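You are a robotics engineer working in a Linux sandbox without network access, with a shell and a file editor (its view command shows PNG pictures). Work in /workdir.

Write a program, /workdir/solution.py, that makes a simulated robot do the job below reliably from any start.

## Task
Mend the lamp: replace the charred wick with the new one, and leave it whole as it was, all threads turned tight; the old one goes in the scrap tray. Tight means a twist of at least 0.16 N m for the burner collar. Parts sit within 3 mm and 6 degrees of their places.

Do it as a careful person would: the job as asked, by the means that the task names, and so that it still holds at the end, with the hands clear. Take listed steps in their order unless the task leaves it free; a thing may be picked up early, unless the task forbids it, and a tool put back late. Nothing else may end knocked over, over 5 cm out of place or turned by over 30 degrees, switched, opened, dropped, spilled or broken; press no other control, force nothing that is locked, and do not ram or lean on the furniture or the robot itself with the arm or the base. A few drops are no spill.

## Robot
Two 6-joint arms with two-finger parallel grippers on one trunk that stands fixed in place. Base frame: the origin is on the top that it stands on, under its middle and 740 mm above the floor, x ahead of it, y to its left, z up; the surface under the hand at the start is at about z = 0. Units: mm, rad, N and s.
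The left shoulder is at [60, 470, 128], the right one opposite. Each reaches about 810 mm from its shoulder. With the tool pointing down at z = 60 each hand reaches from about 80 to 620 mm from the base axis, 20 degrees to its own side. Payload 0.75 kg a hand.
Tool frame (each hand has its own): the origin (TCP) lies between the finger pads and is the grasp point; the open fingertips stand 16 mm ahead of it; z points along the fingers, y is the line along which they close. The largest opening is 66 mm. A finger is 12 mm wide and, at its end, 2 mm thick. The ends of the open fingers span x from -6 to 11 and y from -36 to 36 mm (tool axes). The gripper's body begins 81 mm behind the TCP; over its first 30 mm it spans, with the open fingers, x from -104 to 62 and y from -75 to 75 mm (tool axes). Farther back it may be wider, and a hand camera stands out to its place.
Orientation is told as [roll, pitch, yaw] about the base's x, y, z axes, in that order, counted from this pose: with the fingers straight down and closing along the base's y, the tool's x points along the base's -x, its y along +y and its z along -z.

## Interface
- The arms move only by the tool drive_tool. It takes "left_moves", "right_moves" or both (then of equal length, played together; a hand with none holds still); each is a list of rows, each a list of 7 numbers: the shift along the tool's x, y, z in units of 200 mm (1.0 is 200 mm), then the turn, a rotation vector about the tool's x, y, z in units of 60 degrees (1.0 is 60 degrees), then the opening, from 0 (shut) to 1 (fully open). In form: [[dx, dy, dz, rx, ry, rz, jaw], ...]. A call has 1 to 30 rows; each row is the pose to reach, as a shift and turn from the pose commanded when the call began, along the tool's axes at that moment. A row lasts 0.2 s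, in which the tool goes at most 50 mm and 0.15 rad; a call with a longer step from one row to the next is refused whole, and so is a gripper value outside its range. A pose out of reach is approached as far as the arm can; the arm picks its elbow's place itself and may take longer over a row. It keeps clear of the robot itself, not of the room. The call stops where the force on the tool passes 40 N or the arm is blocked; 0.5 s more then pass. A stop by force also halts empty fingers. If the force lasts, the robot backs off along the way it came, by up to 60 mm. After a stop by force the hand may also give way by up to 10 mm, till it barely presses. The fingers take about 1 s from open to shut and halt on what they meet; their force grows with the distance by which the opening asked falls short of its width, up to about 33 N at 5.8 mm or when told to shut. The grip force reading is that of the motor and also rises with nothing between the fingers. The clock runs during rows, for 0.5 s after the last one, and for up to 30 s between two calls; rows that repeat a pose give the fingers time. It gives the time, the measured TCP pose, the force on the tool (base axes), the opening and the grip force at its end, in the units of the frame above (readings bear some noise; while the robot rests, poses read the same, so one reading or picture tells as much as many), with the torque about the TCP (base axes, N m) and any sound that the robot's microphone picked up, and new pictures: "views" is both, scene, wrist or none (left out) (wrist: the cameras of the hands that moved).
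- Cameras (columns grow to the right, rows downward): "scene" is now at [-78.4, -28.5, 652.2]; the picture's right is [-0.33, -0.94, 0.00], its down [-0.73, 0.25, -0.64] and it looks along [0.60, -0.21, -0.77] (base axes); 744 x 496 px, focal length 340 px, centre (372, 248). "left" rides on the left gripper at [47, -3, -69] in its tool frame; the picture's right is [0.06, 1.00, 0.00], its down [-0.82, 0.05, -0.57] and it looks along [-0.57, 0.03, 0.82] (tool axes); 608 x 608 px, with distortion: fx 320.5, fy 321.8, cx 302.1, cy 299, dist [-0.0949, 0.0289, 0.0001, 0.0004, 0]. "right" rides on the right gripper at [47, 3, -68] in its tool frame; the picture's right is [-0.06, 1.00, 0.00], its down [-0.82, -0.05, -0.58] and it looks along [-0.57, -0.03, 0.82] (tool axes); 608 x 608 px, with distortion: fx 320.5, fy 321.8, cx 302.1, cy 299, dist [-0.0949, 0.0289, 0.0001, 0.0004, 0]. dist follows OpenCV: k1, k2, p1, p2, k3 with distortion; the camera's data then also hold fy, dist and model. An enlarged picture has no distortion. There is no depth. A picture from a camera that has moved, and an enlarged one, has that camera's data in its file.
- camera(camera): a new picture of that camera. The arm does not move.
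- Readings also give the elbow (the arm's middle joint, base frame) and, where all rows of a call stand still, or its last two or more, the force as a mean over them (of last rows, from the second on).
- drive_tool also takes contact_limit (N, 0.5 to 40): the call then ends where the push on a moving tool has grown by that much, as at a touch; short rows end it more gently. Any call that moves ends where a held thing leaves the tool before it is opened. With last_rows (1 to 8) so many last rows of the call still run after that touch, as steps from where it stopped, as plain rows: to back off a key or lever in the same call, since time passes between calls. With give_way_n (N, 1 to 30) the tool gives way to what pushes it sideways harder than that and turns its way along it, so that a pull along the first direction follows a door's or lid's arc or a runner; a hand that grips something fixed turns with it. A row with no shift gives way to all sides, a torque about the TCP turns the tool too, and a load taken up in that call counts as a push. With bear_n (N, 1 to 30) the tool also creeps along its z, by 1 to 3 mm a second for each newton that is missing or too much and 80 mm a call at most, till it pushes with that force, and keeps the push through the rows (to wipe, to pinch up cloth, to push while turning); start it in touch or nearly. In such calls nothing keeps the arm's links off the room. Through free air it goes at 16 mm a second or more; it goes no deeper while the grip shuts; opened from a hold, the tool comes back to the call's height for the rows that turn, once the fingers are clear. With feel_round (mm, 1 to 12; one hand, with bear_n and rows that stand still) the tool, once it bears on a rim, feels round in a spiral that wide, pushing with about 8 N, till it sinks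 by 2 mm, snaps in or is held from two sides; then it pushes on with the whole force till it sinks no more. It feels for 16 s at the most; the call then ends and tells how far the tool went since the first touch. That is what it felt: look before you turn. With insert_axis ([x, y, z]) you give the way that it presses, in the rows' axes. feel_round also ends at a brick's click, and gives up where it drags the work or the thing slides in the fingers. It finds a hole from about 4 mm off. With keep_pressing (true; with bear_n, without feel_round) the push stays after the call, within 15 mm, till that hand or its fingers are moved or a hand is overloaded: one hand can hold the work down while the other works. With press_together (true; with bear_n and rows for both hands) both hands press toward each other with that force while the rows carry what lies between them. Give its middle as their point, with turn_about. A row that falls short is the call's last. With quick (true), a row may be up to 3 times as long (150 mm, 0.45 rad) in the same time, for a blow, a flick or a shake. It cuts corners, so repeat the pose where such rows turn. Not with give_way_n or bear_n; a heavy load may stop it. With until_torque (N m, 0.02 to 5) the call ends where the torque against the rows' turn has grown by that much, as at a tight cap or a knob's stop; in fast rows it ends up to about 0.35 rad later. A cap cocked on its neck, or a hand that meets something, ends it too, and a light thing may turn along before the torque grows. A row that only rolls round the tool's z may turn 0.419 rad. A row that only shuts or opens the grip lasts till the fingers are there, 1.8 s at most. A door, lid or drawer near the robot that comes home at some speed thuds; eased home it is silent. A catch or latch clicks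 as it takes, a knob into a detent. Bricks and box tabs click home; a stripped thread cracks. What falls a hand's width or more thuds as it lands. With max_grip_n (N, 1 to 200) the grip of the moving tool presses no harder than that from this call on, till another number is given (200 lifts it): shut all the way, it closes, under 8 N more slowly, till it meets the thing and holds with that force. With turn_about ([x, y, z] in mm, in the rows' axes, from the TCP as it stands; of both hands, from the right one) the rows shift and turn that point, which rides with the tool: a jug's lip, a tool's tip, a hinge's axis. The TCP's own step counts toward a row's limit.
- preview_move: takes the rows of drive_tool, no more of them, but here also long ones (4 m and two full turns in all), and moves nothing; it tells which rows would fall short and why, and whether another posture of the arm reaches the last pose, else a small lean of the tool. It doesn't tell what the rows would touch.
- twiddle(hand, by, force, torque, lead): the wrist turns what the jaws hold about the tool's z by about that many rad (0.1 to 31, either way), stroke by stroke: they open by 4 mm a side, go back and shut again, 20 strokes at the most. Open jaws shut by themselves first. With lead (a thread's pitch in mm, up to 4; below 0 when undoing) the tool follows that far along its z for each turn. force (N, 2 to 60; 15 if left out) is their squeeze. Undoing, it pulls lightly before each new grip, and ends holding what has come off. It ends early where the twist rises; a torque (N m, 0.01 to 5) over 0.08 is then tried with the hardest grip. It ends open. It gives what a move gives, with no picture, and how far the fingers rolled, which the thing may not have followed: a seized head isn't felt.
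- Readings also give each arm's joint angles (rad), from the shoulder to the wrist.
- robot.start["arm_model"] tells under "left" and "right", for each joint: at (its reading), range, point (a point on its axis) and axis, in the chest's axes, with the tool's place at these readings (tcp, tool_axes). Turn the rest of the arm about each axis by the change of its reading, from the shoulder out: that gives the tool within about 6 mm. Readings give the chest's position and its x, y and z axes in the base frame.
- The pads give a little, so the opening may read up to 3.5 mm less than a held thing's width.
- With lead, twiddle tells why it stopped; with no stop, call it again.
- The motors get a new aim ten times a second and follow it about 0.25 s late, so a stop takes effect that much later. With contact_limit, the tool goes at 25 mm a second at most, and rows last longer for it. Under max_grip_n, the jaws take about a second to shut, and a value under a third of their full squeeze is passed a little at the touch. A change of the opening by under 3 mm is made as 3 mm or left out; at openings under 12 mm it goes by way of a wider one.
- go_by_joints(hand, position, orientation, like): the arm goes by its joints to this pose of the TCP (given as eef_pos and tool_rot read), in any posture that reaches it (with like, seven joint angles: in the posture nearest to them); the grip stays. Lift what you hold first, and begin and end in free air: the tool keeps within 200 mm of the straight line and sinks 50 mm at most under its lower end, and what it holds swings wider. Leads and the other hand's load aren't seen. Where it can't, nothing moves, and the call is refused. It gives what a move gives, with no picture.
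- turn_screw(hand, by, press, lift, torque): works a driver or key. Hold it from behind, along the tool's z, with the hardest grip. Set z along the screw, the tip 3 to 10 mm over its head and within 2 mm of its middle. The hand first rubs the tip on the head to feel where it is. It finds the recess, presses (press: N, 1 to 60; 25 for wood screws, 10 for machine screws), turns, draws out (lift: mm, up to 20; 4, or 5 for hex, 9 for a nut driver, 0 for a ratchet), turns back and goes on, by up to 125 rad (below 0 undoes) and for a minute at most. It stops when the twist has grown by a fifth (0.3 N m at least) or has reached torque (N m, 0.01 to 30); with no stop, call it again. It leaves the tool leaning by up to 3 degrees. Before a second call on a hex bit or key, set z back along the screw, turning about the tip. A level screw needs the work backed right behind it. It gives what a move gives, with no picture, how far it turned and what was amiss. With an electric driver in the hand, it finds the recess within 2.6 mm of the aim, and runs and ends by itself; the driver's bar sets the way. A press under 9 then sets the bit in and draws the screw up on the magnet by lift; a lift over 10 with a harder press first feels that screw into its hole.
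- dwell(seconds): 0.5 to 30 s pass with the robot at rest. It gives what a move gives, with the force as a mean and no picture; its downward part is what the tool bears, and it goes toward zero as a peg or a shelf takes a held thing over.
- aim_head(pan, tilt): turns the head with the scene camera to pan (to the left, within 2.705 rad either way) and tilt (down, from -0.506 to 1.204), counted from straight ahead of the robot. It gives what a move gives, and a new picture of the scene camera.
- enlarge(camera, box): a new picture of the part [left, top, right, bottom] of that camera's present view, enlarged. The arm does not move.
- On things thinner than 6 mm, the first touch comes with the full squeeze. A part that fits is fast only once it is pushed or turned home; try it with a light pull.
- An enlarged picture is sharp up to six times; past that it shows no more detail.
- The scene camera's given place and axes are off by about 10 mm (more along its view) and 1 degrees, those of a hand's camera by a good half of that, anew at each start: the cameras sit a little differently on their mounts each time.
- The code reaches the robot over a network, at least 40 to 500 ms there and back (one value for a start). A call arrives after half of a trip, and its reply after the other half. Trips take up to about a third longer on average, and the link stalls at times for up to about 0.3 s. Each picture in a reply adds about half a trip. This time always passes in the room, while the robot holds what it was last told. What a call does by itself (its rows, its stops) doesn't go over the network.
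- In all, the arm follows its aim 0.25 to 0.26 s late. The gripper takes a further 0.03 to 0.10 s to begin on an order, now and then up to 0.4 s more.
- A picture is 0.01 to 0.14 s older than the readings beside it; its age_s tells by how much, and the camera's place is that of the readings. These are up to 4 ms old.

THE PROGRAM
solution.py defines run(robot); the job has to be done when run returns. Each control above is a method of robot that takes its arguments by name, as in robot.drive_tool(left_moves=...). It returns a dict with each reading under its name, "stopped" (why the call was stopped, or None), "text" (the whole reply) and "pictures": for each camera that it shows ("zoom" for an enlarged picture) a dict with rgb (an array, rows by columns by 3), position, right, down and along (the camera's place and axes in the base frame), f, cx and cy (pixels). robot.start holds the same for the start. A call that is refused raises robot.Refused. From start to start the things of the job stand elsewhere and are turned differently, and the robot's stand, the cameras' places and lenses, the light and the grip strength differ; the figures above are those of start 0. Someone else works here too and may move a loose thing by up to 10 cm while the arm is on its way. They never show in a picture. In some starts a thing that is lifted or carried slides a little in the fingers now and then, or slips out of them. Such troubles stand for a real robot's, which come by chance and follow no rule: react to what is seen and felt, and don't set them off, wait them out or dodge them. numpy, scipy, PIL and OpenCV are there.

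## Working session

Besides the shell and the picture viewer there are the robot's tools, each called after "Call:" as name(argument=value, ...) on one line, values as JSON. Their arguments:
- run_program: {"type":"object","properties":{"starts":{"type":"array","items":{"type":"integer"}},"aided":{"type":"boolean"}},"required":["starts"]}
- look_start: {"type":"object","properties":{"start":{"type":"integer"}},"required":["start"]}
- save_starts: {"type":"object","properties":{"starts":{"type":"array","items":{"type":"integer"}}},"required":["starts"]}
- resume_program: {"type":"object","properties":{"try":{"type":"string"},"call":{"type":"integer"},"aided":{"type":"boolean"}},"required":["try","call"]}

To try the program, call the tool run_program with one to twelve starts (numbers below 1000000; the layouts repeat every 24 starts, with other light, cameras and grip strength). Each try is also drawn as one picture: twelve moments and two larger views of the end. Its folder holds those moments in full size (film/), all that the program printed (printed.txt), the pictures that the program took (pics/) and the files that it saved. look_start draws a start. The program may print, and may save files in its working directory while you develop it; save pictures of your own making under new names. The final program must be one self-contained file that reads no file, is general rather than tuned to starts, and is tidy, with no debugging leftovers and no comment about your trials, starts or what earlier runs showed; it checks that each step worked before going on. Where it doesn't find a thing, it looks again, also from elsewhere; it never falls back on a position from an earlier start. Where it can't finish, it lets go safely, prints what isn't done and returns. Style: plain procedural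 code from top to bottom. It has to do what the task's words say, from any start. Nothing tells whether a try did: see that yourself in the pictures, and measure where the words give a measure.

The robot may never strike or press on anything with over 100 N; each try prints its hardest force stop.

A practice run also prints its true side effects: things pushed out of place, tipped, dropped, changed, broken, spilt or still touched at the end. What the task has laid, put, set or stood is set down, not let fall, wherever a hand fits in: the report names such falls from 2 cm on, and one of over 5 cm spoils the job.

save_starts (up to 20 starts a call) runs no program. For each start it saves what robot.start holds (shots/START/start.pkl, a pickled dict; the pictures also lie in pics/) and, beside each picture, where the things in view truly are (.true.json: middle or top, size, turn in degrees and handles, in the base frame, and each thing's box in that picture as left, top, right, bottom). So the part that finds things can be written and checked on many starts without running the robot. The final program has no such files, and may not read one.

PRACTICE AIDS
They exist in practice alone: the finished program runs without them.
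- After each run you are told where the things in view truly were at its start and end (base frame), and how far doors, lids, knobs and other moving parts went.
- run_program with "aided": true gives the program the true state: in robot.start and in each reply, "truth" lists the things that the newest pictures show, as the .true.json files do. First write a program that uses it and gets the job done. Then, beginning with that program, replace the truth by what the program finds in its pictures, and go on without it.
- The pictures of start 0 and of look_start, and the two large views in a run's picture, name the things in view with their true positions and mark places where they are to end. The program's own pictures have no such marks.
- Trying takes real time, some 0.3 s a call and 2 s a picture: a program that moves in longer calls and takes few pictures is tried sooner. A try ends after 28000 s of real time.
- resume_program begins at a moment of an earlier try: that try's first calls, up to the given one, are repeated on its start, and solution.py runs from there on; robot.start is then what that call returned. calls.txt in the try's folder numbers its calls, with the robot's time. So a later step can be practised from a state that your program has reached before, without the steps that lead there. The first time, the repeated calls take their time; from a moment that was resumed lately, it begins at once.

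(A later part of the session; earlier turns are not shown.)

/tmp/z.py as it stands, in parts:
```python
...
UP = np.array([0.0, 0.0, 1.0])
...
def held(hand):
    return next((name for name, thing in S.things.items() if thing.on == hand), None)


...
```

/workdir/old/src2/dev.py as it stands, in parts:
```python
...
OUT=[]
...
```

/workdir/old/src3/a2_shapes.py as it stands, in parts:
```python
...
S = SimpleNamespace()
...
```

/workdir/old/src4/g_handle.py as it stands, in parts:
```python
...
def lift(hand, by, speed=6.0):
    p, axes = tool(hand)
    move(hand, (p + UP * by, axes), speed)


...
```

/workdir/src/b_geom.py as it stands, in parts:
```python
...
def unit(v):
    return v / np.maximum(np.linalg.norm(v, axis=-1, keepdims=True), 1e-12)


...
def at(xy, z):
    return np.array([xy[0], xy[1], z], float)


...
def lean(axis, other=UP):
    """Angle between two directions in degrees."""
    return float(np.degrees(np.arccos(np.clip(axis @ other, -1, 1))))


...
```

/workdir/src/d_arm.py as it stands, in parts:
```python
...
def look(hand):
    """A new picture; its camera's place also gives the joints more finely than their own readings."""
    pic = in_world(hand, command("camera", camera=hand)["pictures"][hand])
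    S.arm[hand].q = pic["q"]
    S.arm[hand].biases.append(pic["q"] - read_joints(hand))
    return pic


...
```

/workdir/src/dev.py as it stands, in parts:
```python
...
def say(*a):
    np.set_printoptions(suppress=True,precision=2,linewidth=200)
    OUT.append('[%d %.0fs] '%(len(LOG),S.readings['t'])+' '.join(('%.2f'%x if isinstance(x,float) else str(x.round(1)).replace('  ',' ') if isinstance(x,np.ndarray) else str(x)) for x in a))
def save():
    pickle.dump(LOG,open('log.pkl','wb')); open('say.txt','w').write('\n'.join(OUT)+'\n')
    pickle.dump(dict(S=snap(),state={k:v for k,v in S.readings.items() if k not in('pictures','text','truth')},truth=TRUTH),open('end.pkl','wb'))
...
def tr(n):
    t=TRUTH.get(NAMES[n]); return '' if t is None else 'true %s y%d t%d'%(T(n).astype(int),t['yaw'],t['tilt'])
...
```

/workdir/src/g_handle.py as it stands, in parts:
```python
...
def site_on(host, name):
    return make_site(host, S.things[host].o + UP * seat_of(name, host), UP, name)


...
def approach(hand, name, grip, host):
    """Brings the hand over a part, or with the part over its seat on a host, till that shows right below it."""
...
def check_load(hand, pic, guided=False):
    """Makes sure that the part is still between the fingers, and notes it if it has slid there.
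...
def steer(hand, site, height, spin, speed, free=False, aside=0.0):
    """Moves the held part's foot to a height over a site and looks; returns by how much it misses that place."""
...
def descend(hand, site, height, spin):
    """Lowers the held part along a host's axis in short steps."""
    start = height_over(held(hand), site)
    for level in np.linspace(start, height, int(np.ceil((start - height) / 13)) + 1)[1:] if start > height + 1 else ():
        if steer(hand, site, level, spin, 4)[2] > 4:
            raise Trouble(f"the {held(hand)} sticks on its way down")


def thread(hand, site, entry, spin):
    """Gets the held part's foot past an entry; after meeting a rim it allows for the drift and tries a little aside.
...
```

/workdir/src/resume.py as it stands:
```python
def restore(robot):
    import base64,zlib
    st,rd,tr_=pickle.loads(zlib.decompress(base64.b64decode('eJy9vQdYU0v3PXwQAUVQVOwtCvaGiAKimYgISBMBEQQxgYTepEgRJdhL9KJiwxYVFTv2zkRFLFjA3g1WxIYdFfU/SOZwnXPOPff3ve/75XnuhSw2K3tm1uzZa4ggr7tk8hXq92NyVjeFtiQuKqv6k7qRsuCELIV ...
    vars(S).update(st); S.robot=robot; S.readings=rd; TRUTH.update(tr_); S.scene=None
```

```bash
cd /workdir; for f in a_const a2_shapes b_geom c_see d_arm e_world f_find g_handle h_job; do diff old/src9/$f.py src/$f.py; done
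```

```text
183,184c183,187
< def check_load(hand, pic):
<     """Makes sure that the part is still between the fingers, and notes it if it has slid there."""
---
> def check_load(hand, pic, guided=False):
>     """Makes sure that the part is still between the fingers, and notes it if it has slid there.
> 
>     A part that the lamp guides can hardly swing, and the lamp's own edges lie close to it, so its fit is doubted less.
>     """
188c191
<     if fit.quality < 0.8 * thing.clarity:
---
>     if fit.quality < (0.55 if guided else 0.8) * thing.clarity:
286c289
<     check_load(hand, pic)
---
>     check_load(hand, pic, site.host == "lamp" and height < seat_of(name, "lamp") + 8)
301c304,307
<     """Gets the held part's foot past an entry; after meeting a rim it allows for the drift and tries a little aside."""
---
>     """Gets the held part's foot past an entry; after meeting a rim it allows for the drift and tries a little aside.
> 
>     The gallery is short and wide: where it drags on a rim it tips between the pads, away from the side that is caught.
>     """
313c319,321
<             if depth - miss[2] > 1.8:
---
>             tip = pose_of(name)[1] - line_of(site)[2]
>             tipped = name == "gallery" and np.linalg.norm(tip) > 0.05
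>             if depth - miss[2] > 1.8 and not tipped:
315c323
<             if miss[2] > 2 and miss[2] - depth < 1:
---
>             if tipped or (miss[2] > 2 and miss[2] - depth < 1):
317,318c325,326
<         say('RIM',name,entry,aside,miss) #D
<         drifts.append(np.clip(miss, -1, 1))
---
>         say('RIM',name,entry,aside,miss,100*tip) #D
>         drifts.append(unit(tip) if tipped else np.clip(miss, -1, 1))
442c450,453
<     """Takes a part to the lamp, the block, the tray or (None) a free place on the table, through any mishaps."""
---
>     """Takes a part to the lamp, the block, the tray or (None) a free place on the table, through any mishaps.
> 
>     Returns how many tries it took after the first.
>     """
444c455
<     for _ in range(12):
---
>     for attempt in range(12):
450c461
<                     return
---
>                     return attempt
461c472
<                 return
---
>                 return attempt
18a19,25
> def check_spreader():
>     """A gallery that was lifted off again may have taken the spreader along; if so, that is put back."""
>     locate("spreader")
>     if not may_stay("spreader", "lamp"):
>         bring("spreader", "lamp")
> 
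> 
44c51
<             bring(name, goal)
---
>             retries = bring(name, goal)
46a54,55
>             if (name, goal) == ("gallery", "lamp") and retries:
>                 check_spreader()
```

```bash
cd /workdir; cp old/solution_run034.py solution.py; cat src/a_const.py; sed -n 1,420p src/g_handle.py
```

```text
"""Mends an oil lamp: takes it apart, changes the wick and builds it up again.

All lengths are in mm. Every part is a turned shape, so it is found by fitting its known outline
to the edges in a picture. The hand cameras are calibrated on the fingers, and the arms on the lamp.
"""
from types import SimpleNamespace

import cv2
import numpy as np
from scipy.optimize import least_squares
from scipy.spatial.transform import Rotation

UP = np.array([0.0, 0.0, 1.0])
HANDS = ("left", "right")
SHOULDER = {"left": np.array([60.0, 470.0, 128.0]), "right": np.array([60.0, -470.0, 128.0])}
SIDE = {"left": -1.0, "right": 1.0}
UPPER_ARM, ELBOW_SKEW, FOREARM, HAND_LENGTH = 305.9, 0.1970, 300.0, 199.8
TOOL_DOWN = np.diag([-1.0, 1.0, -1.0])
JOINT_LIMITS = np.array([[-2.9, -1.6, 0.52, -1.4, 0.45, -2.9], [2.9, 1.17, 2.9, 1.4, 2.13, 2.9]])
ROBOT_FEET = [(0, 0, 62, 70), (0, 0, 38, 700), (60, 470, 112, 100), (60, -470, 112, 100), (60, 470, 65, 220),
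              (60, -470, 65, 220)]
TRAVEL_ROOM, TIGHT_ROOM = 28.0, -1.0
FULL_OPEN = 66.0
HOVER = 20.0
HOSTS = ("lamp", "block")
TABLE_MIDDLE = np.array([340.0, 0.0, 0.0])
GRIP_DEPTH = 8.0
SPINS, WIDE_SPINS = (0, 30, -30, 60, -60, 85, -85), (110, -110, 135, -135, 160, -160)
DIPS = (40, 33, 25, 15, 0, -15, -30)
ENTRY_TRIES = [(0, 0)] * 4 + [(0.7, 0), (-0.7, 0), (0, 0.6), (0, -0.6), (1.4, 0), (-1.4, 0), (2.5, 0), (-2.5, 0)]

# The collar: the wrist's stroke (degrees) and the twists (N m) at which it is snug, tight and stuck.
STROKE, SNUG, TIGHT, STUCK = 220.0, 0.17, 0.5, 0.85

# Views of a place (mm back from it, height, pitch, spin), and the places round the lamp to which a search goes.
LAMP_VIEWS = [(180, 290, 5, 0), (280, 290, 15, 0), (180, 280, 10, 45), (180, 280, 10, -45), (200, 150, 10, 0),
              (30, 300, 25, 0), (0, 205, 0, 0), (0, 205, 0, 85), (0, 205, 0, -85), (120, 200, 25, 0)]
WIDE_VIEWS = [(back, 285, pitch, spin) for spin in (0, 45, -45) for back, pitch in ((60, 10), (0, 0), (130, 20))]
CLOSE_VIEWS = [(20, height, pitch, spin) for height in (130, 200) for spin in (0, 50, -50) for pitch in (0, 20)]
CLOSE_VIEWS += WIDE_VIEWS + [(100, 200, 0, 85), (100, 200, 0, -85)]
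HOST_VIEWS = {"lamp": [(110, height, 20, spin) for height in (215, 280) for spin in (0, 45, -45)] + LAMP_VIEWS,
              "block": CLOSE_VIEWS}
SEARCH_PLACES = [(120, 0), (70, 130), (70, -130), (-80, 120), (-80, -120), (-150, 0), (60, 320), (60, -320),
                 (-150, 280), (-150, -280)]

# How far each joint's aim has to lead it: for its sag, for its friction, and for both again with the arm's reach.
LEAD = np.array([[0, 3, 0, 0], [-16, 12, -13, 8], [-7, 7, -10, 0], [0, 1.5, 0, 0], [0, 3, 0, 0], [0, 2, 0, 0]]) / 1000

FAINT_EDGE, LEAST_PATCH = 15.0, 0.18
USUAL_WOOD = np.array([170.0, 135.0, 85.0])
EDGE_COLOURS = 290 * np.array([[0.48, 0.53, 0.70], [-0.72, -0.21, 0.66], [0.50, -0.82, 0.28]]).T * [0.9, 2.5, 2.5]

# Outline of one finger in the tool frame, y counted from its pad, and the samples on each edge.
FINGER = np.array([[16.08, 19.22, -24.11], [8.3, 2.33, 15.1], [8.37, 0.04, 15.68], [-1.56, -0.06, 15.61],
                   [-14.38, 3.49, -19.33], [-26.71, 6.91, -52.92], [-24.87, 7.57, -57.56], [-18.46, 7.96, -59.83]])
FINGER_SAMPLES = (24, 0, 8, 20, 24, 4, 4)


# ---------------------------------------------------------------- choosing hands, grips and places

def planned_grip(name, pitch, stance=UP):
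    """A part's pose in the tool frame, gripped so that the hand has this pitch once the part is upright."""
    height, girth = PARTS[name].holds[round(lean(stance) / 90)]
    a = posture("left", UP, pitch).T @ UP
    return SimpleNamespace(o=np.array([float(name != "collar"), 0.0, GRIP_DEPTH]) - a * height, a=a, height=height,
                           girth=girth, opening=min(FULL_OPEN, girth + 26))


def hold_pose(hand, grip, o, spin, a=UP):
    """The tool's pose at which a part in this grip has its origin at o and its axis along a."""
    axes = posture(hand, o, 0, spin)
    axes = swing_onto(axes @ grip.a, a) @ axes
    return o - axes @ grip.o, axes


def make_site(host, o, a, name):
    """A pose for a part, with its host and the height of what it has to be lifted over."""
    return SimpleNamespace(host=host, o=o, a=a, top=top_of(host, name) if host else 30.0)


def site_on(host, name):
    return make_site(host, S.things[host].o + UP * seat_of(name, host), UP, name)


def present_site(name):
    return make_site(S.things[name].on, *pose_of(name), name)


def over(site, name, grip):
    """The origin of a part above a site at which it is clear, and so are empty fingers that are to take it."""
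    low, high = site.o[2] + np.array(extent(name, site.a))
    fingertips = (site.o + site.a * grip.height)[2] - GRIP_DEPTH
    return site.o + UP * (HOVER + max(site.top - low, max(site.top, high) - fingertips))


def spin_at(hand, name, grip, site, least=6.0):
    """The spin at which a hand has most room to work at a site, or None if it has less than the least."""
    best, balls, obstacles = (least, None), hand_balls(grip.opening), bodies(name, site.host)
    along = heading_of(site.a) - heading_of(outward(hand, site.o))
    steep, tight = lean(grip.a, -UP) > 33, least == TIGHT_ROOM
    spins, margin = SPINS + WIDE_SPINS * (steep or tight), 0.0 if tight else 0.06 if steep else 0.02
    for spin in spins if upright(site.a) or upright(-site.a) else (along % 360 - 180, (along + 180) % 360 - 180):
        poses = [hold_pose(hand, grip, o, spin, site.a) for o in (site.o - 5 * UP, over(site, name, grip) + 3 * UP)]
        if body_height(poses[0]) > 3 + 120 * margin and all(reachable(hand, *pose, margin) for pose in poses):
            room = min(22, *(clearance(hand, pose, balls, obstacles) for pose in poses))
            if room > least:
                best = max(best, (least + (room - least) / (1 + abs(spin) / 400), spin), key=lambda choice: choice[0])
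            if room >= 22:
                break
    return best[1]


def ways_to_take(name, site, least=6.0, dips=DIPS):
    """The hands and grips that can take a part from a site, the best first.

    A part that is not upright is taken with the hand dipped toward its top, which leaves less to turn.
    """
    angle, pitches = lean(site.a), []
    if angle < 45:
        pitches += PARTS[name].pitches
    if not upright(site.a):
        pitches += [side * (angle - dip) for dip in dips for side in (1, -1) if dip < angle]
    grips = [planned_grip(name, pitch, site.a) for pitch in pitches]
    return [(hand, grip) for grip in grips for hand in sorted(HANDS, key=lambda hand: hand != S.main)
            if spin_at(hand, name, grip, site, least) is not None]


def free_places(name, hands):
    """Bare places on the table with room round them, the handiest for these hands first."""
    places = S.bare[on_table(S.bare, 70)]
    cost = np.linalg.norm(places - S.things["lamp"].o, axis=1)
    for hand in hands:
        reach = np.linalg.norm((places - SHOULDER[hand])[:, :2], axis=1)
        cost += 2 * np.maximum(reach - 430, 0) + 4 * np.maximum(300 - reach, 0)
    for shape, o, _ in bodies(name):
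        least = OBSTACLE_RADIUS.get(shape, SHAPES[shape].radius) + SHAPES[shape_of(name)].radius + 30
        wanted = 250 if "chimney" in (name, shape) and o[2] < 50 else least + 60
        away = np.linalg.norm((places - o)[:, :2], axis=1)
        cost += np.where(away < least, np.inf, 5 * np.maximum(wanted - away, 0))
    cost += 5 * np.maximum(170 - np.linalg.norm(places, axis=1), 0)
    found = []
    while len(found) < 24 and len(cost) and np.isfinite(cost.min()):
        found.append(places[cost.argmin()])
        cost[np.linalg.norm(places - found[-1], axis=1) < 35] = np.inf
    return found


def settled(name, o, a):
    """The pose in which a part comes to rest when it is let go on the table."""
    if lean(a) < 60 and name != "spreader":
        return at(o, 0), UP
    axis = leaning(PARTS[name].side, heading_of(a)) if lean(a) < 150 else -UP
    return resting(name, o + a * SHAPES[shape_of(name)].top / 2, axis), axis


def is_ready(name, site):
    """Whether a part can go to its goal from a site; only the spreader, which can't stand, does so from its side."""
    return lean(site.a) < (100 if name == "spreader" else 45)


def ways_to_goal(name, ways, goal):
    return [(hand, grip) for hand, grip in ways
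            if lean(grip.a, -UP) < 55 and spin_at(hand, name, grip, site_on(goal, name)) is not None]


def can_go_on(name, site, goal):
    """Whether a part that is let go at a table site can be taken from there, and to its goal if that comes next."""
    site = make_site(None, *settled(name, site.o, site.a), name)
    ways = ways_to_take(name, site, dips=DIPS[:2])
    return bool(ways_to_goal(name, ways, goal) if goal and is_ready(name, site) else ways)


def plan_to_table(name, ways, goal):
    """One of the ways to hold a part, and the table site at which it is let go as nearly upright as can be."""
    places = free_places(name, {hand for hand, _ in ways[:1]} | set(HANDS if goal else ()))
    for angle in (*PARTS[name].leans, *(PARTS[name].side + np.array([0, 14, 26])), 180):
        for place in places:
            for a in [leaning(angle, heading) for heading in range(0, 360, 30 if angle % 180 else 360)]:
                site = make_site(None, resting(name, place, a), a, name)
                way = next((way for way in ways if spin_at(way[0], name, way[1], site) is not None), None)
                if way and can_go_on(name, site, goal):
                    return *way, site
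    raise Trouble(f"no hand can carry the {name} to the {goal or 'table'}")


def plan_carry(name, goal):
    """Who takes a part, in what grip and where to: to its goal, or to the table to stand it up or to change hands."""
    source = present_site(name)
    ways = ways_to_take(name, source) or ways_to_take(name, source, TIGHT_ROOM)
    direct = goal and is_ready(name, source) and ways_to_goal(name, ways, goal)
    return (*direct[0], site_on(goal, name)) if direct else plan_to_table(name, ways[:6], goal)


# ---------------------------------------------------------------- picking and placing

def approach(hand, name, grip, host):
    """Brings the hand over a part, or with the part over its seat on a host, till that shows right below it."""
    for _ in range(5):
        site, before = site_on(host, name) if held(hand) else present_site(name), S.things[host].o
        spin = spin_at(hand, name, grip, site)
        spin = spin_at(hand, name, grip, site, TIGHT_ROOM) if spin is None else spin
        if spin is None:
            raise Trouble(f"the {hand} hand can't get at the {host}")
        take_turn(hand)
        travel(hand, hold_pose(hand, grip, over(site, name, grip), spin, site.a))
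        pic = find(hand, host)
        if pic is None and host == name:
            raise Trouble(f"the {name} is not where it was")
        if pic is None:
            note_on_table(host, search(host))
        elif gap(before, S.things[host].o) < 15:
            return spin, pic
    raise Trouble(f"the {host} keeps moving")


def fit_held(hand, pic, o, a, slack=(5, 0.5, 5), tilt=(0.7, 5)):
    """Fits the held part in the tool frame, where it can hardly move but along the pads."""
    name, (p, axes) = held(hand), pic["tool"]
    others = [(shape, axes.T @ (origin - p), axes.T @ axis) for shape, origin, axis in bodies(name)]
    return refine(placed(pic, *S.arm[hand].mount), [(shape_of(name), 0.0)], o, a, others, slack, tilt)


def refit_held(hand, pic, fit):
    """The best of a fit of the held part and of others in which it has slid down or swung between the pads."""
    down, start = unit(pic["tool"][1][2] * [-1, 0, -1]), fit
    for slide in np.arange(3, min(45, SHAPES[shape_of(held(hand))].top / 2), 3):
        other = fit_held(hand, pic, start.o + down * slide, start.a)
        fit = other if other.quality > max(fit.quality, start.quality + 0.05) else fit
    height = ([0, 0, GRIP_DEPTH] - fit.o) @ fit.a
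    middle, axis = fit.o + fit.a * height, fit.a
    for angle in np.radians([0, 9, -9, 18, -18]):
        for slide in ((0, 0, 0), (0, 0, 4), (0, 0, -4), (0, 0, 9), (4, 0, 0), (-4, 0, 0)):
            a = turn([0, angle, 0]) @ axis
            other = fit_held(hand, pic, middle + slide - a * height, a)
            fit = other if other.quality > fit.quality + 0.05 else fit
    return fit


def check_load(hand, pic, guided=False):
    """Makes sure that the part is still between the fingers, and notes it if it has slid there.

    A part that the lamp guides can hardly swing, and the lamp's own edges lie close to it, so its fit is doubted less.
    """
    name = held(hand)
    thing, seen = S.things[name], S.things[name].seen
    fit = fit_held(hand, pic, seen.o, seen.a)
    if fit.quality < (0.55 if guided else 0.8) * thing.clarity:
        fit = refit_held(hand, pic, fit)
    slid = np.linalg.norm(fit.o - seen.o) > 1.2 or lean(fit.a, seen.a) > 2.0
    say('load',name,'q %.2f/%.2f'%(fit.quality,thing.clarity),fit.o-seen.o,'%.1f'%lean(fit.a,seen.a),'SLID'*bool(slid),'w',width(hand),pose_of(name)[0],tr(name)) #D
    if S.arm[hand].slipped or abs(width(hand) - thing.girth) > 3 or fit.quality < 0.3 * thing.clarity:
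        raise Trouble(f"the {name} slipped from its place in the fingers")
    if slid and fit.quality > 0.55 * thing.clarity:
        thing.o, thing.a, thing.seen = thing.o + fit.o - seen.o, swing_onto(seen.a, fit.a) @ thing.a, fit


def lower_onto(hand, name, grip, spin, above=22.0):
    """Lowers the open fingers round a part, looking on the way; returns the last picture."""
    for attempt in range(9):
        o, a = pose_of(name)
        move(hand, hold_pose(hand, grip, o + UP * above * (attempt == 0), spin, a), speed=8)
        pic = find(hand, host_of(name), 60)
        if pic is None or gap(o, pose_of(name)[0]) > 15:
            raise Trouble(f"the {name} is no longer under the hand")
        o, a = pose_of(name)
        miss = hold_pose(hand, grip, o, spin, a)[0] - tool(hand)[0]
        say('  miss',miss) #D
        if np.linalg.norm(miss * [1, 1, 0.7]) < 1.0 + 0.2 * attempt:
            return pic
    raise Trouble(f"the fingers didn't get round the {name}")


def close_on(hand, name, grip, force):
    set_jaws(hand, 0, force)
    if abs(width(hand) - grip.girth) > 4:
        raise Trouble(f"the fingers closed to {width(hand):.0f} mm on the {name}")


def take_over(hand, name, grip):
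    """Notes how a part that has just been gripped sits in the fingers, which have drawn it to their middle."""
    pic = look(hand)
    (o, a), (p, axes) = pose_of(name), pic["tool"]
    middle, a = axes.T @ (o + a * grip.height - p) * [1, 0, 1], unit(axes.T @ a * [1, 0, 1])
    S.things[name] = thing = SimpleNamespace(**{**vars(grip), "on": hand, "o": middle - a * grip.height, "a": a})
    thing.girth, thing.refuges, S.arm[hand].slipped = width(hand), list(HOSTS) if name == "spreader" else [], False
    fit = fit_held(hand, pic, thing.o, thing.a, (1.5, 1.5, 0.7), 0.4)
    thing.seen = fit_held(hand, pic, fit.o, fit.a)
    other = refit_held(hand, pic, thing.seen)
    say('took',name,'w',width(hand),thing.o,'tight',fit.o-thing.o,'%.1f'%lean(fit.a,thing.a),'q',fit.quality,'loose',thing.seen.o-thing.o,'%.1f'%lean(thing.seen.a,thing.a),'q',thing.seen.quality,other.quality,tr(name)) #D
    if other.quality > fit.quality + 0.1:
        fit = thing.seen = other
    thing.o, thing.a, thing.clarity = fit.o, fit.a, thing.seen.quality


def lift_clear(hand, name, top):
    """Lifts the held part well over a height, and again if it has slid down meanwhile."""
    for _ in range(3):
        o, a = pose_of(name)
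        short = top + HOVER - o[2] - extent(name, a)[0]
        if short > 6:
            lift(hand, short)
            check_load(hand, look(hand))


def pick(hand, name, grip):
    """Takes a part in a grip and lifts it clear."""
    host, top = host_of(name), present_site(name).top
    calibrate(hand)
    set_jaws(hand, grip.opening)
    spin, pic = approach(hand, name, grip, host)
    thing = S.things[name]
    if host != name and thing.o[:2].any():
        fit = fit_on_host(pic, name, host, [(thing.o + UP * shift, thing.a) for shift in (0, 3, -3)], 4.0, 6.0)
        if fit is None:
            raise Trouble(f"the {name} is not where it was")
        note_on_host(name, host, fit)
    lower_onto(hand, name, grip, spin)
    if name == "collar" and host == "lamp" and S.things[name].o[2] < THREAD_START + 3:
        unscrew(hand, grip)
    else:
        close_on(hand, name, grip, PARTS[name].force)
        take_over(hand, name, grip)
    lift_clear(hand, name, top)


def line_of(site):
    """The origin from which heights at a site count, the way up there, and the axis that the part is to have."""
    o, a = pose_of(site.host) if site.host else (site.o, UP)
    return o, a, a if site.host else site.a


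def height_over(name, site):
    return pose_of(name)[0][2] - line_of(site)[0][2]


def steer(hand, site, height, spin, speed, free=False, aside=0.0):
    """Moves the held part's foot to a height over a site and looks; returns by how much it misses that place."""
    name, (o, up, a) = held(hand), line_of(site)
    move(hand, hold_pose(hand, S.things[name], o + up * height + aside, spin, a), speed, free)
    pic = look(hand)
    fit = site.host in HOSTS and best_of(site.host, [fit_thing(pic, site.host, S.things[site.host].o)])
    say('host',fit and fit.quality,fit and fit.o-S.things[site.host].o,fit and lean(fit.a)) #D
    if fit:
        S.things[site.host].o, S.things[site.host].a = fit.o, fit.a
    check_load(hand, pic, site.host == "lamp" and height < seat_of(name, "lamp") + 8)
    o, up, _ = line_of(site)
    st(hand,'steer',name,height,'miss',pose_of(name)[0] - (o + up * height + aside)) #D
    return pose_of(name)[0] - (o + up * height + aside)


def descend(hand, site, height, spin):
    """Lowers the held part along a host's axis in short steps."""
    start = height_over(held(hand), site)
    for level in np.linspace(start, height, int(np.ceil((start - height) / 13)) + 1)[1:] if start > height + 1 else ():
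        if steer(hand, site, level, spin, 4)[2] > 4:
            raise Trouble(f"the {held(hand)} sticks on its way down")


def thread(hand, site, entry, spin):
    """Gets the held part's foot past an entry; after meeting a rim it allows for the drift and tries a little aside.

    The gallery is short and wide: where it drags on a rim it tips between the pads, away from the side that is caught.
    """
    name, drifts = held(hand), [np.zeros(3)]
    middle = S.things["new wick"].aside if name == "collar" else np.zeros(3)
    for ahead, sideways in ENTRY_TRIES:
        forth = unit(at(tool(hand)[1][:, 0], 0))
        aside = middle + ahead * forth + sideways * np.cross(UP, forth) - at(np.mean(drifts, 0), 0)
        for attempt in range(5):
            miss = steer(hand, site, entry + 4.5, spin, 5, True, aside)
            if np.linalg.norm(miss[:2]) < 0.6 + 0.1 * attempt and miss[2] < 3:
                break
        for depth in (0.5, 3.0, 4.5) if name == "collar" else (3.0, 5.0):
            miss = steer(hand, site, entry - depth, spin, 2.5, aside=aside)
            tip = pose_of(name)[1] - line_of(site)[2]
            tipped = name == "gallery" and np.linalg.norm(tip) > 0.05
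            if depth - miss[2] > 1.8 and not tipped:
                return
            if tipped or (miss[2] > 2 and miss[2] - depth < 1):
                break
        say('RIM',name,entry,aside,miss,100*tip) #D
        drifts.append(unit(tip) if tipped else np.clip(miss, -1, 1))
        lift(hand, 4, speed=3)
    raise Trouble(f"the {name} doesn't go onto the {site.host}")


def set_down(hand, site, seat, spin):
    """Lowers the held part till it bears on something; on a host that has to be near the height of its seat."""
    name = held(hand)
    steer(hand, site, seat + 5, spin, 5)
    for depth in range(-2, 11 if site.host in HOSTS else 25, 2):
        before = height_over(name, site)
        short = steer(hand, site, min(seat - depth, before - 2), spin, 2.5)[2]
        height = height_over(name, site)
        if short > 1.6 and -0.8 < height - before < 1.2 and (short > 3.5 or height < seat + 1.2):
            follow(hand, [S.arm[hand].q], free=False)
            if abs(height - seat) > {"lamp": 2.5, "block": 5, "tray": 8}.get(site.host, 25):
                raise Trouble(f"the {name} comes to rest {height - seat:+.0f} mm from its height")
            return
    raise Trouble(f"the {name} found nothing to stand on")


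def let_go(hand, name, grip, site):
    """Opens the fingers, draws them up clear of the part, and checks that it stays at its site."""
    host, (o, a) = site.host, pose_of(name)
    set_jaws(hand, grip.opening)
    if host in HOSTS:
        add_thing(name, UP * seat_of(name, host), on=host)
    else:
        origin, axis = settled(name, o, a)
        add_thing(name, origin + UP * TRAY_FLOOR * (host == "tray"), axis, host)
    lift(hand, max(site.top, o[2] + SHAPES[shape_of(name)].top) + HOVER + 16 - tool(hand)[0][2], speed=10)
    pic = find(hand, host_of(name))
    if pic and host in HOSTS:
        fit = fit_on_host(pic, name, host, [(UP * (seat_of(name, host) + rise), UP) for rise in (0, -4, 4, 8)])
        pic = fit and note_on_host(name, host, fit)
    say('PUT',name,host,tr(name),tr('lamp')) #D
    if not pic:
        raise Trouble(f"the {name} doesn't sit as it should on the {host or 'table'}")


def put(hand, name, site):
    """Carries the held part to a site and sets it down there."""
    host, grip = site.host, S.things[name]
    if host:
        spin = approach(hand, name, grip, host)[0]
    else:
        spin = spin_at(hand, name, grip, site, TIGHT_ROOM)
        if spin is None:
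            raise Trouble(f"the {hand} hand can't set the {name} down")
        take_turn(hand)
        travel(hand, hold_pose(hand, grip, over(site, name, grip), spin, site.a))
    check_load(hand, look(hand))
    seat = seat_of(name, host) if host else 0.0
    for entry in {"lamp": PARTS[name].entries, "block": (BLOCK_TOP,)}.get(host, ()):
        descend(hand, site, entry + 10, spin)
        thread(hand, site, entry, spin)
    if host == "lamp":
        descend(hand, site, seat + 10, spin)
    set_down(hand, site, seat, spin)
    let_go(hand, name, grip, site)


def holds_well(hand):
    set_jaws(hand, 0)
    try:
        check_load(hand, look(hand))
    except Trouble:
        return False
    return True


def lay_down(hand):
    """Gives a hand's part up: whatever the fingers still hold goes straight down till it bears on something."""
    p, axes = tool(hand)
    add_thing(held(hand), *pose_of(held(hand)))
    for height in np.arange(p[2] - 3, 15, -3) if width(hand) > 3 else ():
        move(hand, (at(p, height), axes), speed=3, free=False)
        st(hand,'lay',height) #D
        if tool(hand)[0][2] > height + 4.5:
            return follow(hand, [S.arm[hand].q], free=False)


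def free_hands():
    """After a mishap: sets a part that is still held aside, raises the open hands, and returns what was set aside.

    The spreader, which can't stand on the table, is first tried in its block and on the lamp.
    """
    set_aside = []
    for hand in HANDS:
        name = held(hand)
        if name and holds_well(hand):
            grip, o = S.things[name], pose_of(name)[0]
            lift_clear(hand, name, max(top_of(host, name) * (gap(o, S.things[host].o) < 100) for host in HOSTS))
            put(hand, name,
                site_on(grip.refuges.pop(), name) if grip.refuges else plan_to_table(name, [(hand, grip)], None)[2])
```

```bash
cd /workdir; sed -n 420,600p src/g_handle.py; cat src/h_job.py; cat src/x8.py; cat tools/mk.sh
```

```text
                site_on(grip.refuges.pop(), name) if grip.refuges else plan_to_table(name, [(hand, grip)], None)[2])
            set_aside.append(name)
        elif name:
            lay_down(hand)
        set_jaws(hand, min(FULL_OPEN, width(hand) + 26) if width(hand) > 3 else FULL_OPEN)
        lift(hand, 280 - tool(hand)[0][2], speed=10)
    return set_aside


def in_the_way(name):
    """Another part that stands on the table so that no hand can take this one, or None."""
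    site = present_site(name)
    for other in [] if ways_to_take(name, site) else [part for part in PARTS if part != name]:
        if other in S.things and S.things[other].on is None and upright(S.things[other].a):
            thing = S.things.pop(other)
            ways, S.things[other] = ways_to_take(name, site), thing
            if ways and ways_to_take(other, present_site(other)):
                return other
    return None


def may_stay(name, goal):
    """Whether a part has come to rest at its goal after a mishap; the spreader may as well wait on the table."""
    thing = S.things[name]
    if thing.on in HOSTS:
        return thing.on == goal and not thing.o[:2].any()
    return (thing.on, goal) in (("tray", "tray"), (None, "block"))


def bring(name, goal):
    """Takes a part to the lamp, the block, the tray or (None) a free place on the table, through any mishaps.

    Returns how many tries it took after the first.
    """
    trouble = None
    for attempt in range(12):
        try:
            if trouble:
                if name not in free_hands():
                    locate(name)
                if may_stay(name, goal):
                    return attempt
            trouble = None
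            other = in_the_way(name)
            if other:
                bring(other, None)
            calibrate(plan_carry(name, goal)[0])
            hand, grip, site = plan_carry(name, goal)
            say('PLAN',name,goal,hand,round(lean(grip.a,-UP)),site.host,site.o,round(lean(site.a))) #D
            pick(hand, name, grip)
            put(hand, name, site)
            if site.host == goal and upright(S.things[name].a):
                return attempt
        except Trouble as error:
            say('TROUBLE',error) #D
            print(f"Mishap with the {name}: {error}.")
            trouble = error
    raise trouble or Trouble(f"the {name} doesn't get to the {goal or 'table'}")


# ---------------------------------------------------------------- the collar's thread

def spin_of(hand):
    return -SIDE[hand] * np.degrees(S.arm[hand].q[5] + S.arm[hand].errors[5])


def roll(hand, degrees, step=19.0):
    """Turns the wrist alone, anticlockwise from above; returns the twist against it in N m."""
    learn_lead(hand)
    arm, count = S.arm[hand], int(abs(degrees) / step) + 1
    change = -SIDE[hand] * np.radians(degrees) * np.eye(6)[5]
    send(hand, [arm.aim + change * (k + 1) / count for k in range(count)] + [arm.aim + change])
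    return -np.sign(degrees) * S.readings[hand + "_torque"][2]


def roll_until(hand, steps, limit):
    """Rolls by steps till the twist reaches a limit; returns the twists that were felt."""
    twists = []
    for step in steps:
        twists.append(roll(hand, step, 11))
        st(hand,'roll',step,twists[-1]) #D
        if twists[-1] > limit:
            break
    return twists


def collar_height(pic, guesses):
    fit = fit_on_host(pic, "collar", "lamp", [(UP * height, UP) for height in guesses])
    if fit is None:
        raise Trouble("the collar is not on the lamp's neck")
    return fit.o[2]


def grip_collar(hand, grip, spin, force):
    """Takes a new hold of the collar's ring with the wrist at a spin; returns how far the collar is above its seat."""
    collar, seat = S.things["collar"], PARTS["collar"].seat
    set_jaws(hand, FULL_OPEN)
    roll(hand, spin - spin_of(hand))
    height = collar_height(lower_onto(hand, "collar", grip, spin, 0), (seat, seat + 2.5, THREAD_START))
    collar.o = UP * np.clip(height, seat, THREAD_START)
    close_on(hand, "collar", grip, force)
    return height - seat


def comes_off(hand):
    """Tries the gripped collar with a light pull."""
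    pose, collar = tool(hand), S.things["collar"]
    lift(hand, 7, speed=2)
    before, collar.o = collar.o, collar.o + UP * (tool(hand)[0][2] - pose[0][2])
    pic = find(hand, "lamp", 40)
    guesses = [(UP * (THREAD_START + rise), UP) for rise in (-2, 1, 4, 7, 10)]
    fit = pic and fit_on_host(pic, "collar", "lamp", guesses, 1.5)
    st(hand,'pull',fit and fit.o,tr('lamp')) #D
    if fit and fit.o[2] > THREAD_START + 1.5:
        collar.o = UP * fit.o[2]
        return True
    collar.o = before
    move(hand, pose, speed=2, free=False)
    return False


def unscrew(hand, grip):
    """Turns the collar till it comes free, and ends holding it."""
    height = S.things["collar"].o[2] - PARTS["collar"].seat
    for _ in range(14):
        firm = height < 0.7
        height = grip_collar(hand, grip, -STROKE / 2, 33 if firm else 18)
        if height > 3.9 and comes_off(hand):
            set_jaws(hand, 0, PARTS["collar"].force)
            return take_over(hand, "collar", grip)
        steps = [4] * 5 + [20 if firm or height > 3.2 else 40] * 10
        roll_until(hand, np.array(steps)[np.cumsum(steps) <= STROKE], STUCK if firm else SNUG + 0.12)
        roll(hand, -2)
    raise Trouble("the collar doesn't come off its thread")


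def screw_down():
    """Turns the collar down its thread with a light grip and then, by small steps, tight; returns the twist."""
    ways = ways_to_take("collar", present_site("collar")) or ways_to_take("collar", present_site("collar"), TIGHT_ROOM)
    if not ways:
        raise Trouble("no hand can get at the collar")
    (hand, grip), snug = ways[0], False
    set_jaws(hand, FULL_OPEN)
    lower_onto(hand, "collar", grip, approach(hand, "collar", grip, "lamp")[0])
    for _ in range(16):
        if not snug:
            grip_collar(hand, grip, STROKE / 2, 12)
            snug = roll_until(hand, [-20] * int(STROKE / 20), SNUG)[-1] > SNUG
            continue
        height = grip_collar(hand, grip, 20, 33)
        twists = roll_until(hand, [-1.5] * 26, TIGHT)
        roll(hand, 2)
        say('TIGHT',height,np.array(twists)*100,tr('collar'),tr('lamp')) #D
        snug = twists[-1] > TIGHT or min(twists[-12:]) > SNUG + 0.08
        if snug and height > 1.5:
            raise Trouble("the collar binds above its seat")
        if snug:
            set_jaws(hand, FULL_OPEN)
            S.things["collar"].o = UP * PARTS["collar"].seat
            lift(hand, 80, speed=10)
            return twists[-1]
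    raise Trouble("the collar doesn't get tight")


def tighten():
    """Screws the collar down and returns the twist; if that goes wrong twice running, sets it on anew."""
    for attempt in range(4):
        try:
            return screw_down()
        except Trouble as error:
            say('TROUBLE',error) #D
            print(f"Mishap with the collar: {error}.")
            trouble = error
        free_hands()
        locate("collar")
        if attempt % 2 or S.things["collar"].on != "lamp" or S.things["collar"].o[:2].any():
            bring("collar", "lamp")
    raise trouble


# ---------------------------------------------------------------- the job

STEPS = [
    ("take the chimney off", "chimney", None),
    ("take the gallery off", "gallery", None),
    ("stand the flame spreader in its block", "spreader", "block"),
    ("unscrew the collar", "collar", None),
    ("put the charred wick in the scrap tray", "old wick", "tray"),
    ("put the new wick on", "new wick", "lamp"),
    ("screw the collar on tight", "collar", "lamp"),
    ("put the flame spreader back", "spreader", "lamp"),
    ("put the gallery back", "gallery", "lamp"),
    ("put the chimney back", "chimney", "lamp"),
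]


def check_spreader():
    """A gallery that was lifted off again may have taken the spreader along; if so, that is put back."""
    locate("spreader")
    if not may_stay("spreader", "lamp"):
        bring("spreader", "lamp")


def clear_away():
    """Leaves both hands empty and at rest, as far as that can be done safely."""
    for attempt in range(6):
        try:
            for hand in HANDS:
                if attempt > 3 and held(hand):
                    lay_down(hand)
            free_hands()
            for hand in HANDS:
                rest(hand)
            return
        except Exception as trouble:
            print(f"While clearing away: {trouble}.")


def run(robot):
    S.robot, S.readings, S.arm, S.things, S.leaflet = robot, robot.start, {}, {}, None
    to_do = list(STEPS)
    try:
        for hand in HANDS:
            set_up_arm(hand)
            calibrate_mount(hand)
        survey()
        while to_do:
            _, name, goal = to_do[0]
            retries = bring(name, goal)
            if (name, goal) == ("collar", "lamp"):
                print(f"The collar is turned down with {tighten():.2f} N m.")
            if (name, goal) == ("gallery", "lamp") and retries:
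                check_spreader()
            to_do.pop(0)
    except Exception as trouble:
        print(f"Stopped: {trouble}. Not done: {'; '.join(step[0] for step in to_do)}.")
    else:
        print("The lamp has its new wick and is whole again; the charred wick is in the scrap tray.")
    if len(S.arm) == len(HANDS):
        clear_away()


def run(robot):
    restore(robot)
    try:
        hand,name='left','gallery'; th=S.things[name]; site=site_on('lamp',name)
        spin=approach(hand,name,th,'lamp')[0]; check_load(hand,look(hand))
        descend(hand,site,170,spin); thread(hand,site,160,spin); descend(hand,site,141,spin)
        for bx,by in ((.8,0),(-.8,0),(1.2,0),(-1.2,0),(0,1),(0,-1),(1.0,.5),(1.5,0),(.6,0),(1.0,-.5)):
            b=np.array([bx,by,0]); th.o=th.o+b; n=len(OUT)
            try:
                thread(hand,site,131,spin); descend(hand,site,109,spin); res='in'
            except Trouble as e: res=str(e)
            print(bx,by,res,'retries',sum('RIM' in l for l in OUT[n:]),tr(name),'lean in hand %.1f'%lean(th.a,-UP))
            th.o=th.o-b
            for h in (120,130,139): steer(hand,site,h,spin,4)
    except Exception:
        import traceback; say(traceback.format_exc()); print(traceback.format_exc()[-300:])
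    save()
#!/bin/bash
cd /workdir/src; cat a_const.py a2_shapes.py b_geom.py c_see.py d_arm.py e_world.py f_find.py g_handle.py h_job.py "$@" > ../solution.py; python3 -m py_compile ../solution.py
```

```bash
cd /workdir; cat > tools/e_last3.py <<'E'
from tools.ed import sub
sub('g_handle.py','''    name, drifts = held(hand), [np.zeros(3)]
    middle = S.things["new wick"].aside if name == "collar" else np.zeros(3)
''','''    name, drifts, tips = held(hand), [np.zeros(3)], 0
    middle = S.things["new wick"].aside if name == "collar" else np.zeros(3)
''')
sub('g_handle.py','''        drifts.append(unit(tip) if tipped else np.clip(miss, -1, 1))
        lift(hand, 4, speed=3)
''','''        lift(hand, 4, speed=3)
        if tipped:
            middle, tips = middle - 0.7 * unit(at(tip, 0)), tips + 1
        else:
            drifts.append(np.clip(miss, -1, 1))
        if tips > 3:
            break
''')
E
PYTHONPATH=$PYTHONPATH:. python3 tools/e_last3.py
cat > src/x8.py <<'E'


def run(robot):
    restore(robot)
    try:
        hand,name='left','gallery'; th=S.things[name]; site=site_on('lamp',name)
        spin=approach(hand,name,th,'lamp')[0]; check_load(hand,look(hand))
        descend(hand,site,170,spin); thread(hand,site,160,spin); descend(hand,site,141,spin)
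        for bx,by in BIAS:
            b=np.array([bx,by,0]); th.o=th.o+b; n=len(OUT)
            try:
                thread(hand,site,131,spin); descend(hand,site,109,spin); res='in'
            except Trouble as e: res=str(e)
            print(bx,by,res,'retries',sum('RIM' in l for l in OUT[n:]),tr(name),'lean in hand %.1f'%lean(th.a,-UP))
            th.o=th.o-b
            for h in (120,130,139): steer(hand,site,h,spin,4)
    except Exception:
        import traceback; say(traceback.format_exc()); print(traceback.format_exc()[-300:])
    save()
BIAS=((1.2,0),(-1.2,0),(0,1),(1.5,0),(1.0,.5))
E
tools/mk.sh dev.py resume.py x8.py; cat src/dev.py; ls runs | tail -5; grep -n "entries" src/a2_shapes.py; sed -n 30,57p src/a2_shapes.py
```

```text
import pickle
LOG=[]; TRUTH={}; TAG=['']; OUT=[]
_command=command
def note_truth(r):
    for t in r.get('truth') or []:
        if 'centre' in t: TRUTH[t['name']]=t
def snap():
    import copy
    return copy.deepcopy({k:v for k,v in vars(S).items() if k not in ('robot','readings','scene')})
def command(name,**kw):
    before=snap()
    r=_command(name,**kw); note_truth(r)
    pics={c:dict(p,rgb=cv2.imencode('.jpg',p['rgb'],[1,97,cv2.IMWRITE_JPEG_SAMPLING_FACTOR,cv2.IMWRITE_JPEG_SAMPLING_FACTOR_444])[1]) for c,p in r.get('pictures',{}).items() if 'rgb' in p}
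    import sys
    f=sys._getframe(1); chain=[]
    while f and f.f_code.co_name!='run': chain.append(f.f_code.co_name); f=f.f_back
    LOG.append(dict(name=name,tag=TAG[0],chain='<'.join(chain),kw=kw,text=r.get('text'),pics=pics,state={k:v for k,v in S.readings.items() if k not in('pictures','text','truth')},truth=dict(TRUTH),S=before))
    if r.get('stopped'): say('STOPPED',name,r['stopped'])
    if r.get('sound') or r.get('sounds'): say('SOUND',r.get('sound'),r.get('sounds'))
    return r
def say(*a):
    np.set_printoptions(suppress=True,precision=2,linewidth=200)
    OUT.append('[%d %.0fs] '%(len(LOG),S.readings['t'])+' '.join(('%.2f'%x if isinstance(x,float) else str(x.round(1)).replace('  ',' ') if isinstance(x,np.ndarray) else str(x)) for x in a))
def save():
    pickle.dump(LOG,open('log.pkl','wb')); open('say.txt','w').write('\n'.join(OUT)+'\n')
    pickle.dump(dict(S=snap(),state={k:v for k,v in S.readings.items() if k not in('pictures','text','truth')},truth=TRUTH),open('end.pkl','wb'))
NAMES={'lamp':'oil lamp base','tray':'scrap tray','block':'spreader block','new wick':'new wick','old wick':'charred wick','chimney':'glass chimney','gallery':'chimney gallery','collar':'burner collar','spreader':'flame spreader'}
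def T(n):
    t=TRUTH.get(NAMES[n])
    return np.full(3,np.nan) if t is None else np.array([*t['centre'][:2],t['foot_top_z'][0]],float)
def tr(n):
    t=TRUTH.get(NAMES[n]); return '' if t is None else 'true %s y%d t%d'%(T(n).astype(int),t['yaw'],t['tilt'])
def st(h,*tag):
    r=S.readings; q=S.arm[h].q
    say(*tag,tool(h)[0],'F',np.array(r[h+'_wrist_force']),'Tz',r[h+'_torque'][2],'spin %.1f lag %.0f'%(np.degrees(q[5])*SIDE[h],1000*(S.arm[h].aim[5]-q[5])*SIDE[h]),'w',r[h+'_grip_width'],r[h+'_finger_force'])
034_start125
035_start116
035_start119
036_start116
037_start116
26:                       seat=85, entries=(141,), leans=(0, 7, 14), side=94)
31:                              seat=85, entries=(126,), leans=(0, 12, 24, 36), side=111),
33:                                seat=123, entries=(141,), leans=(76, 90, 62, 48, 34, 20), side=76),
35:                               seat=99, entries=(160, 131), leans=(0, 15, 30, 45), side=90),
37:                               seat=103, entries=(160, 123), leans=(0, 6), side=95),
    "collar": SimpleNamespace(holds=((11, 53), (36, 30), (7, 53)), force=30, pitches=(0,),
                              seat=85, entries=(126,), leans=(0, 12, 24, 36), side=111),
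    "spreader": SimpleNamespace(holds=((35, 27.5), (35, 27.5), (7, 6.5)), force=16, pitches=(15, 30, 0),
                                seat=123, entries=(141,), leans=(76, 90, 62, 48, 34, 20), side=76),
    "gallery": SimpleNamespace(holds=((11, 57.5),) * 3, force=16, pitches=(0, 12),
                               seat=99, entries=(160, 131), leans=(0, 15, 30, 45), side=90),
    "chimney": SimpleNamespace(holds=((108, 41), (108, 41), (10, 48)), force=16, pitches=(20, 30),
                               seat=103, entries=(160, 123), leans=(0, 6), side=95),
}
OBSTACLE_RADIUS = {"tube": 12, "block": 43, "tray": 86}
BLOCK_TOP, BLOCK_SEAT, TRAY_FLOOR, THREAD_START = 24.0, 6.0, 4.0, 90.0

# How things look: the radius and the heights of their coloured body, the least and the most of its redness,
# warmth and lightness against the table, and the share of their outline that a true fit finds.
BRASS = (-0.15, 0.5, -9), (0.45, 9, 9)
HOLE = (-9, -9, -9), (9, 9, -1.15)
WOOD = (-0.15, -0.22, -0.5), (0.15, 0.25, 0.4)
LOOKS = {
    "lamp": (62, 40, 70, (-9, -9, -9), (-0.3, 9, 9), 0.4),
    "tray": (67, 10, 20, (0.5, -9, -9), (9, 9, 9), 0.0),
    "block": (32, 10, 24, (-0.05, 0.17, -0.9), (0.35, 0.95, 9), 0.4),
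    "new wick": (12.5, 8, 55, (-0.25, -0.9, -9), (0.1, -0.15, 9), 0.4),
    "old wick": (12.5, 8, 55, (-0.25, -0.9, -9), (0.35, 0.7, -0.4), 0.35),
    "chimney": (24, 10, 145, (-0.25, -0.8, -0.5), (0.1, -0.08, 9), 0.18),
    "gallery": (28, 3, 20, *BRASS, 0.35),
    "collar": (22, 5, 40, *BRASS, 0.35),
    "spreader": (13, 20, 37, *BRASS, 0.35),
}
```

Call:
resume_program(try="035_start116", call=647, aided=true)

```text
start 116: the program ran to its end; ended at 1127 s after 135 calls; force stops 0; side effects: lamp gallery is still touched; picture: runs/038_start116/film.png
truly, at the start (base frame, mm): oil lamp base middle [396.0, 78.0, 71.0], turned -89.0 degrees; new wick middle [446.0, -122.0, 28.0], turned -54.0 degrees; flame spreader middle [396.0, 78.0, 142.0], turned -89.0 degrees; chimney gallery middle [396.0, 78.0, 111.0], turned -89.0 degrees; glass chimney middle [396.0, 78.0, 178.0], turned -89.0 degrees; burner collar middle [396.0, 78.0, 108.0], turned -89.0 degrees; charred wick middle [396.0, 78.0, 113.0], turned -89.0 degrees; scrap tray top [193.0, -102.0, 4.0], turned 41.0 degrees; spreader block middle [350.0, 220.0, 12.0], turned -90.0 degrees; scrap tray middle [193.0, -102.0, 15.0], turned 41.0 degrees; lamp leaflet middle [600.0, 41.0, 133.0], turned -91.0 degrees
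truly, at the end (base frame, mm): oil lamp base middle [395.0, 79.0, 71.0], turned -89.0 degrees; new wick middle [395.0, 79.0, 113.0], turned -42.0 degrees; flame spreader middle [395.0, 79.0, 142.0], turned -88.0 degrees; chimney gallery middle [395.0, 80.0, 150.0], turned -89.0 degrees; glass chimney middle [479.0, 413.0, 75.0], turned -49.0 degrees; burner collar middle [395.0, 79.0, 108.0], turned -140.0 degrees; charred wick middle [192.0, -104.0, 32.0], turned -115.0 degrees; scrap tray top [193.0, -102.0, 4.0], turned 41.0 degrees; spreader block middle [350.0, 219.0, 12.0], turned -90.0 degrees; lamp leaflet middle [600.0, 41.0, 133.0], turned -91.0 degrees; scrap tray middle [193.0, -102.0, 15.0], turned 41.0 degrees
1.2 0 in retries 0 true [395  79 109] y-89 t0 lean in hand 2.6
-1.2 0 the gallery sticks on its way down retries 1 true [395  79 114] y-88 t0 lean in hand 0.6
0 1 in retries 0 true [395  79 110] y-88 t0 lean in hand 0.6
1.5 0 in retries 2 true [396  78 110] y-89 t1 lean in hand 6.2
1.0 0.5 in retries 1 true [395  78 110] y-89 t0 lean in hand 10.9
```

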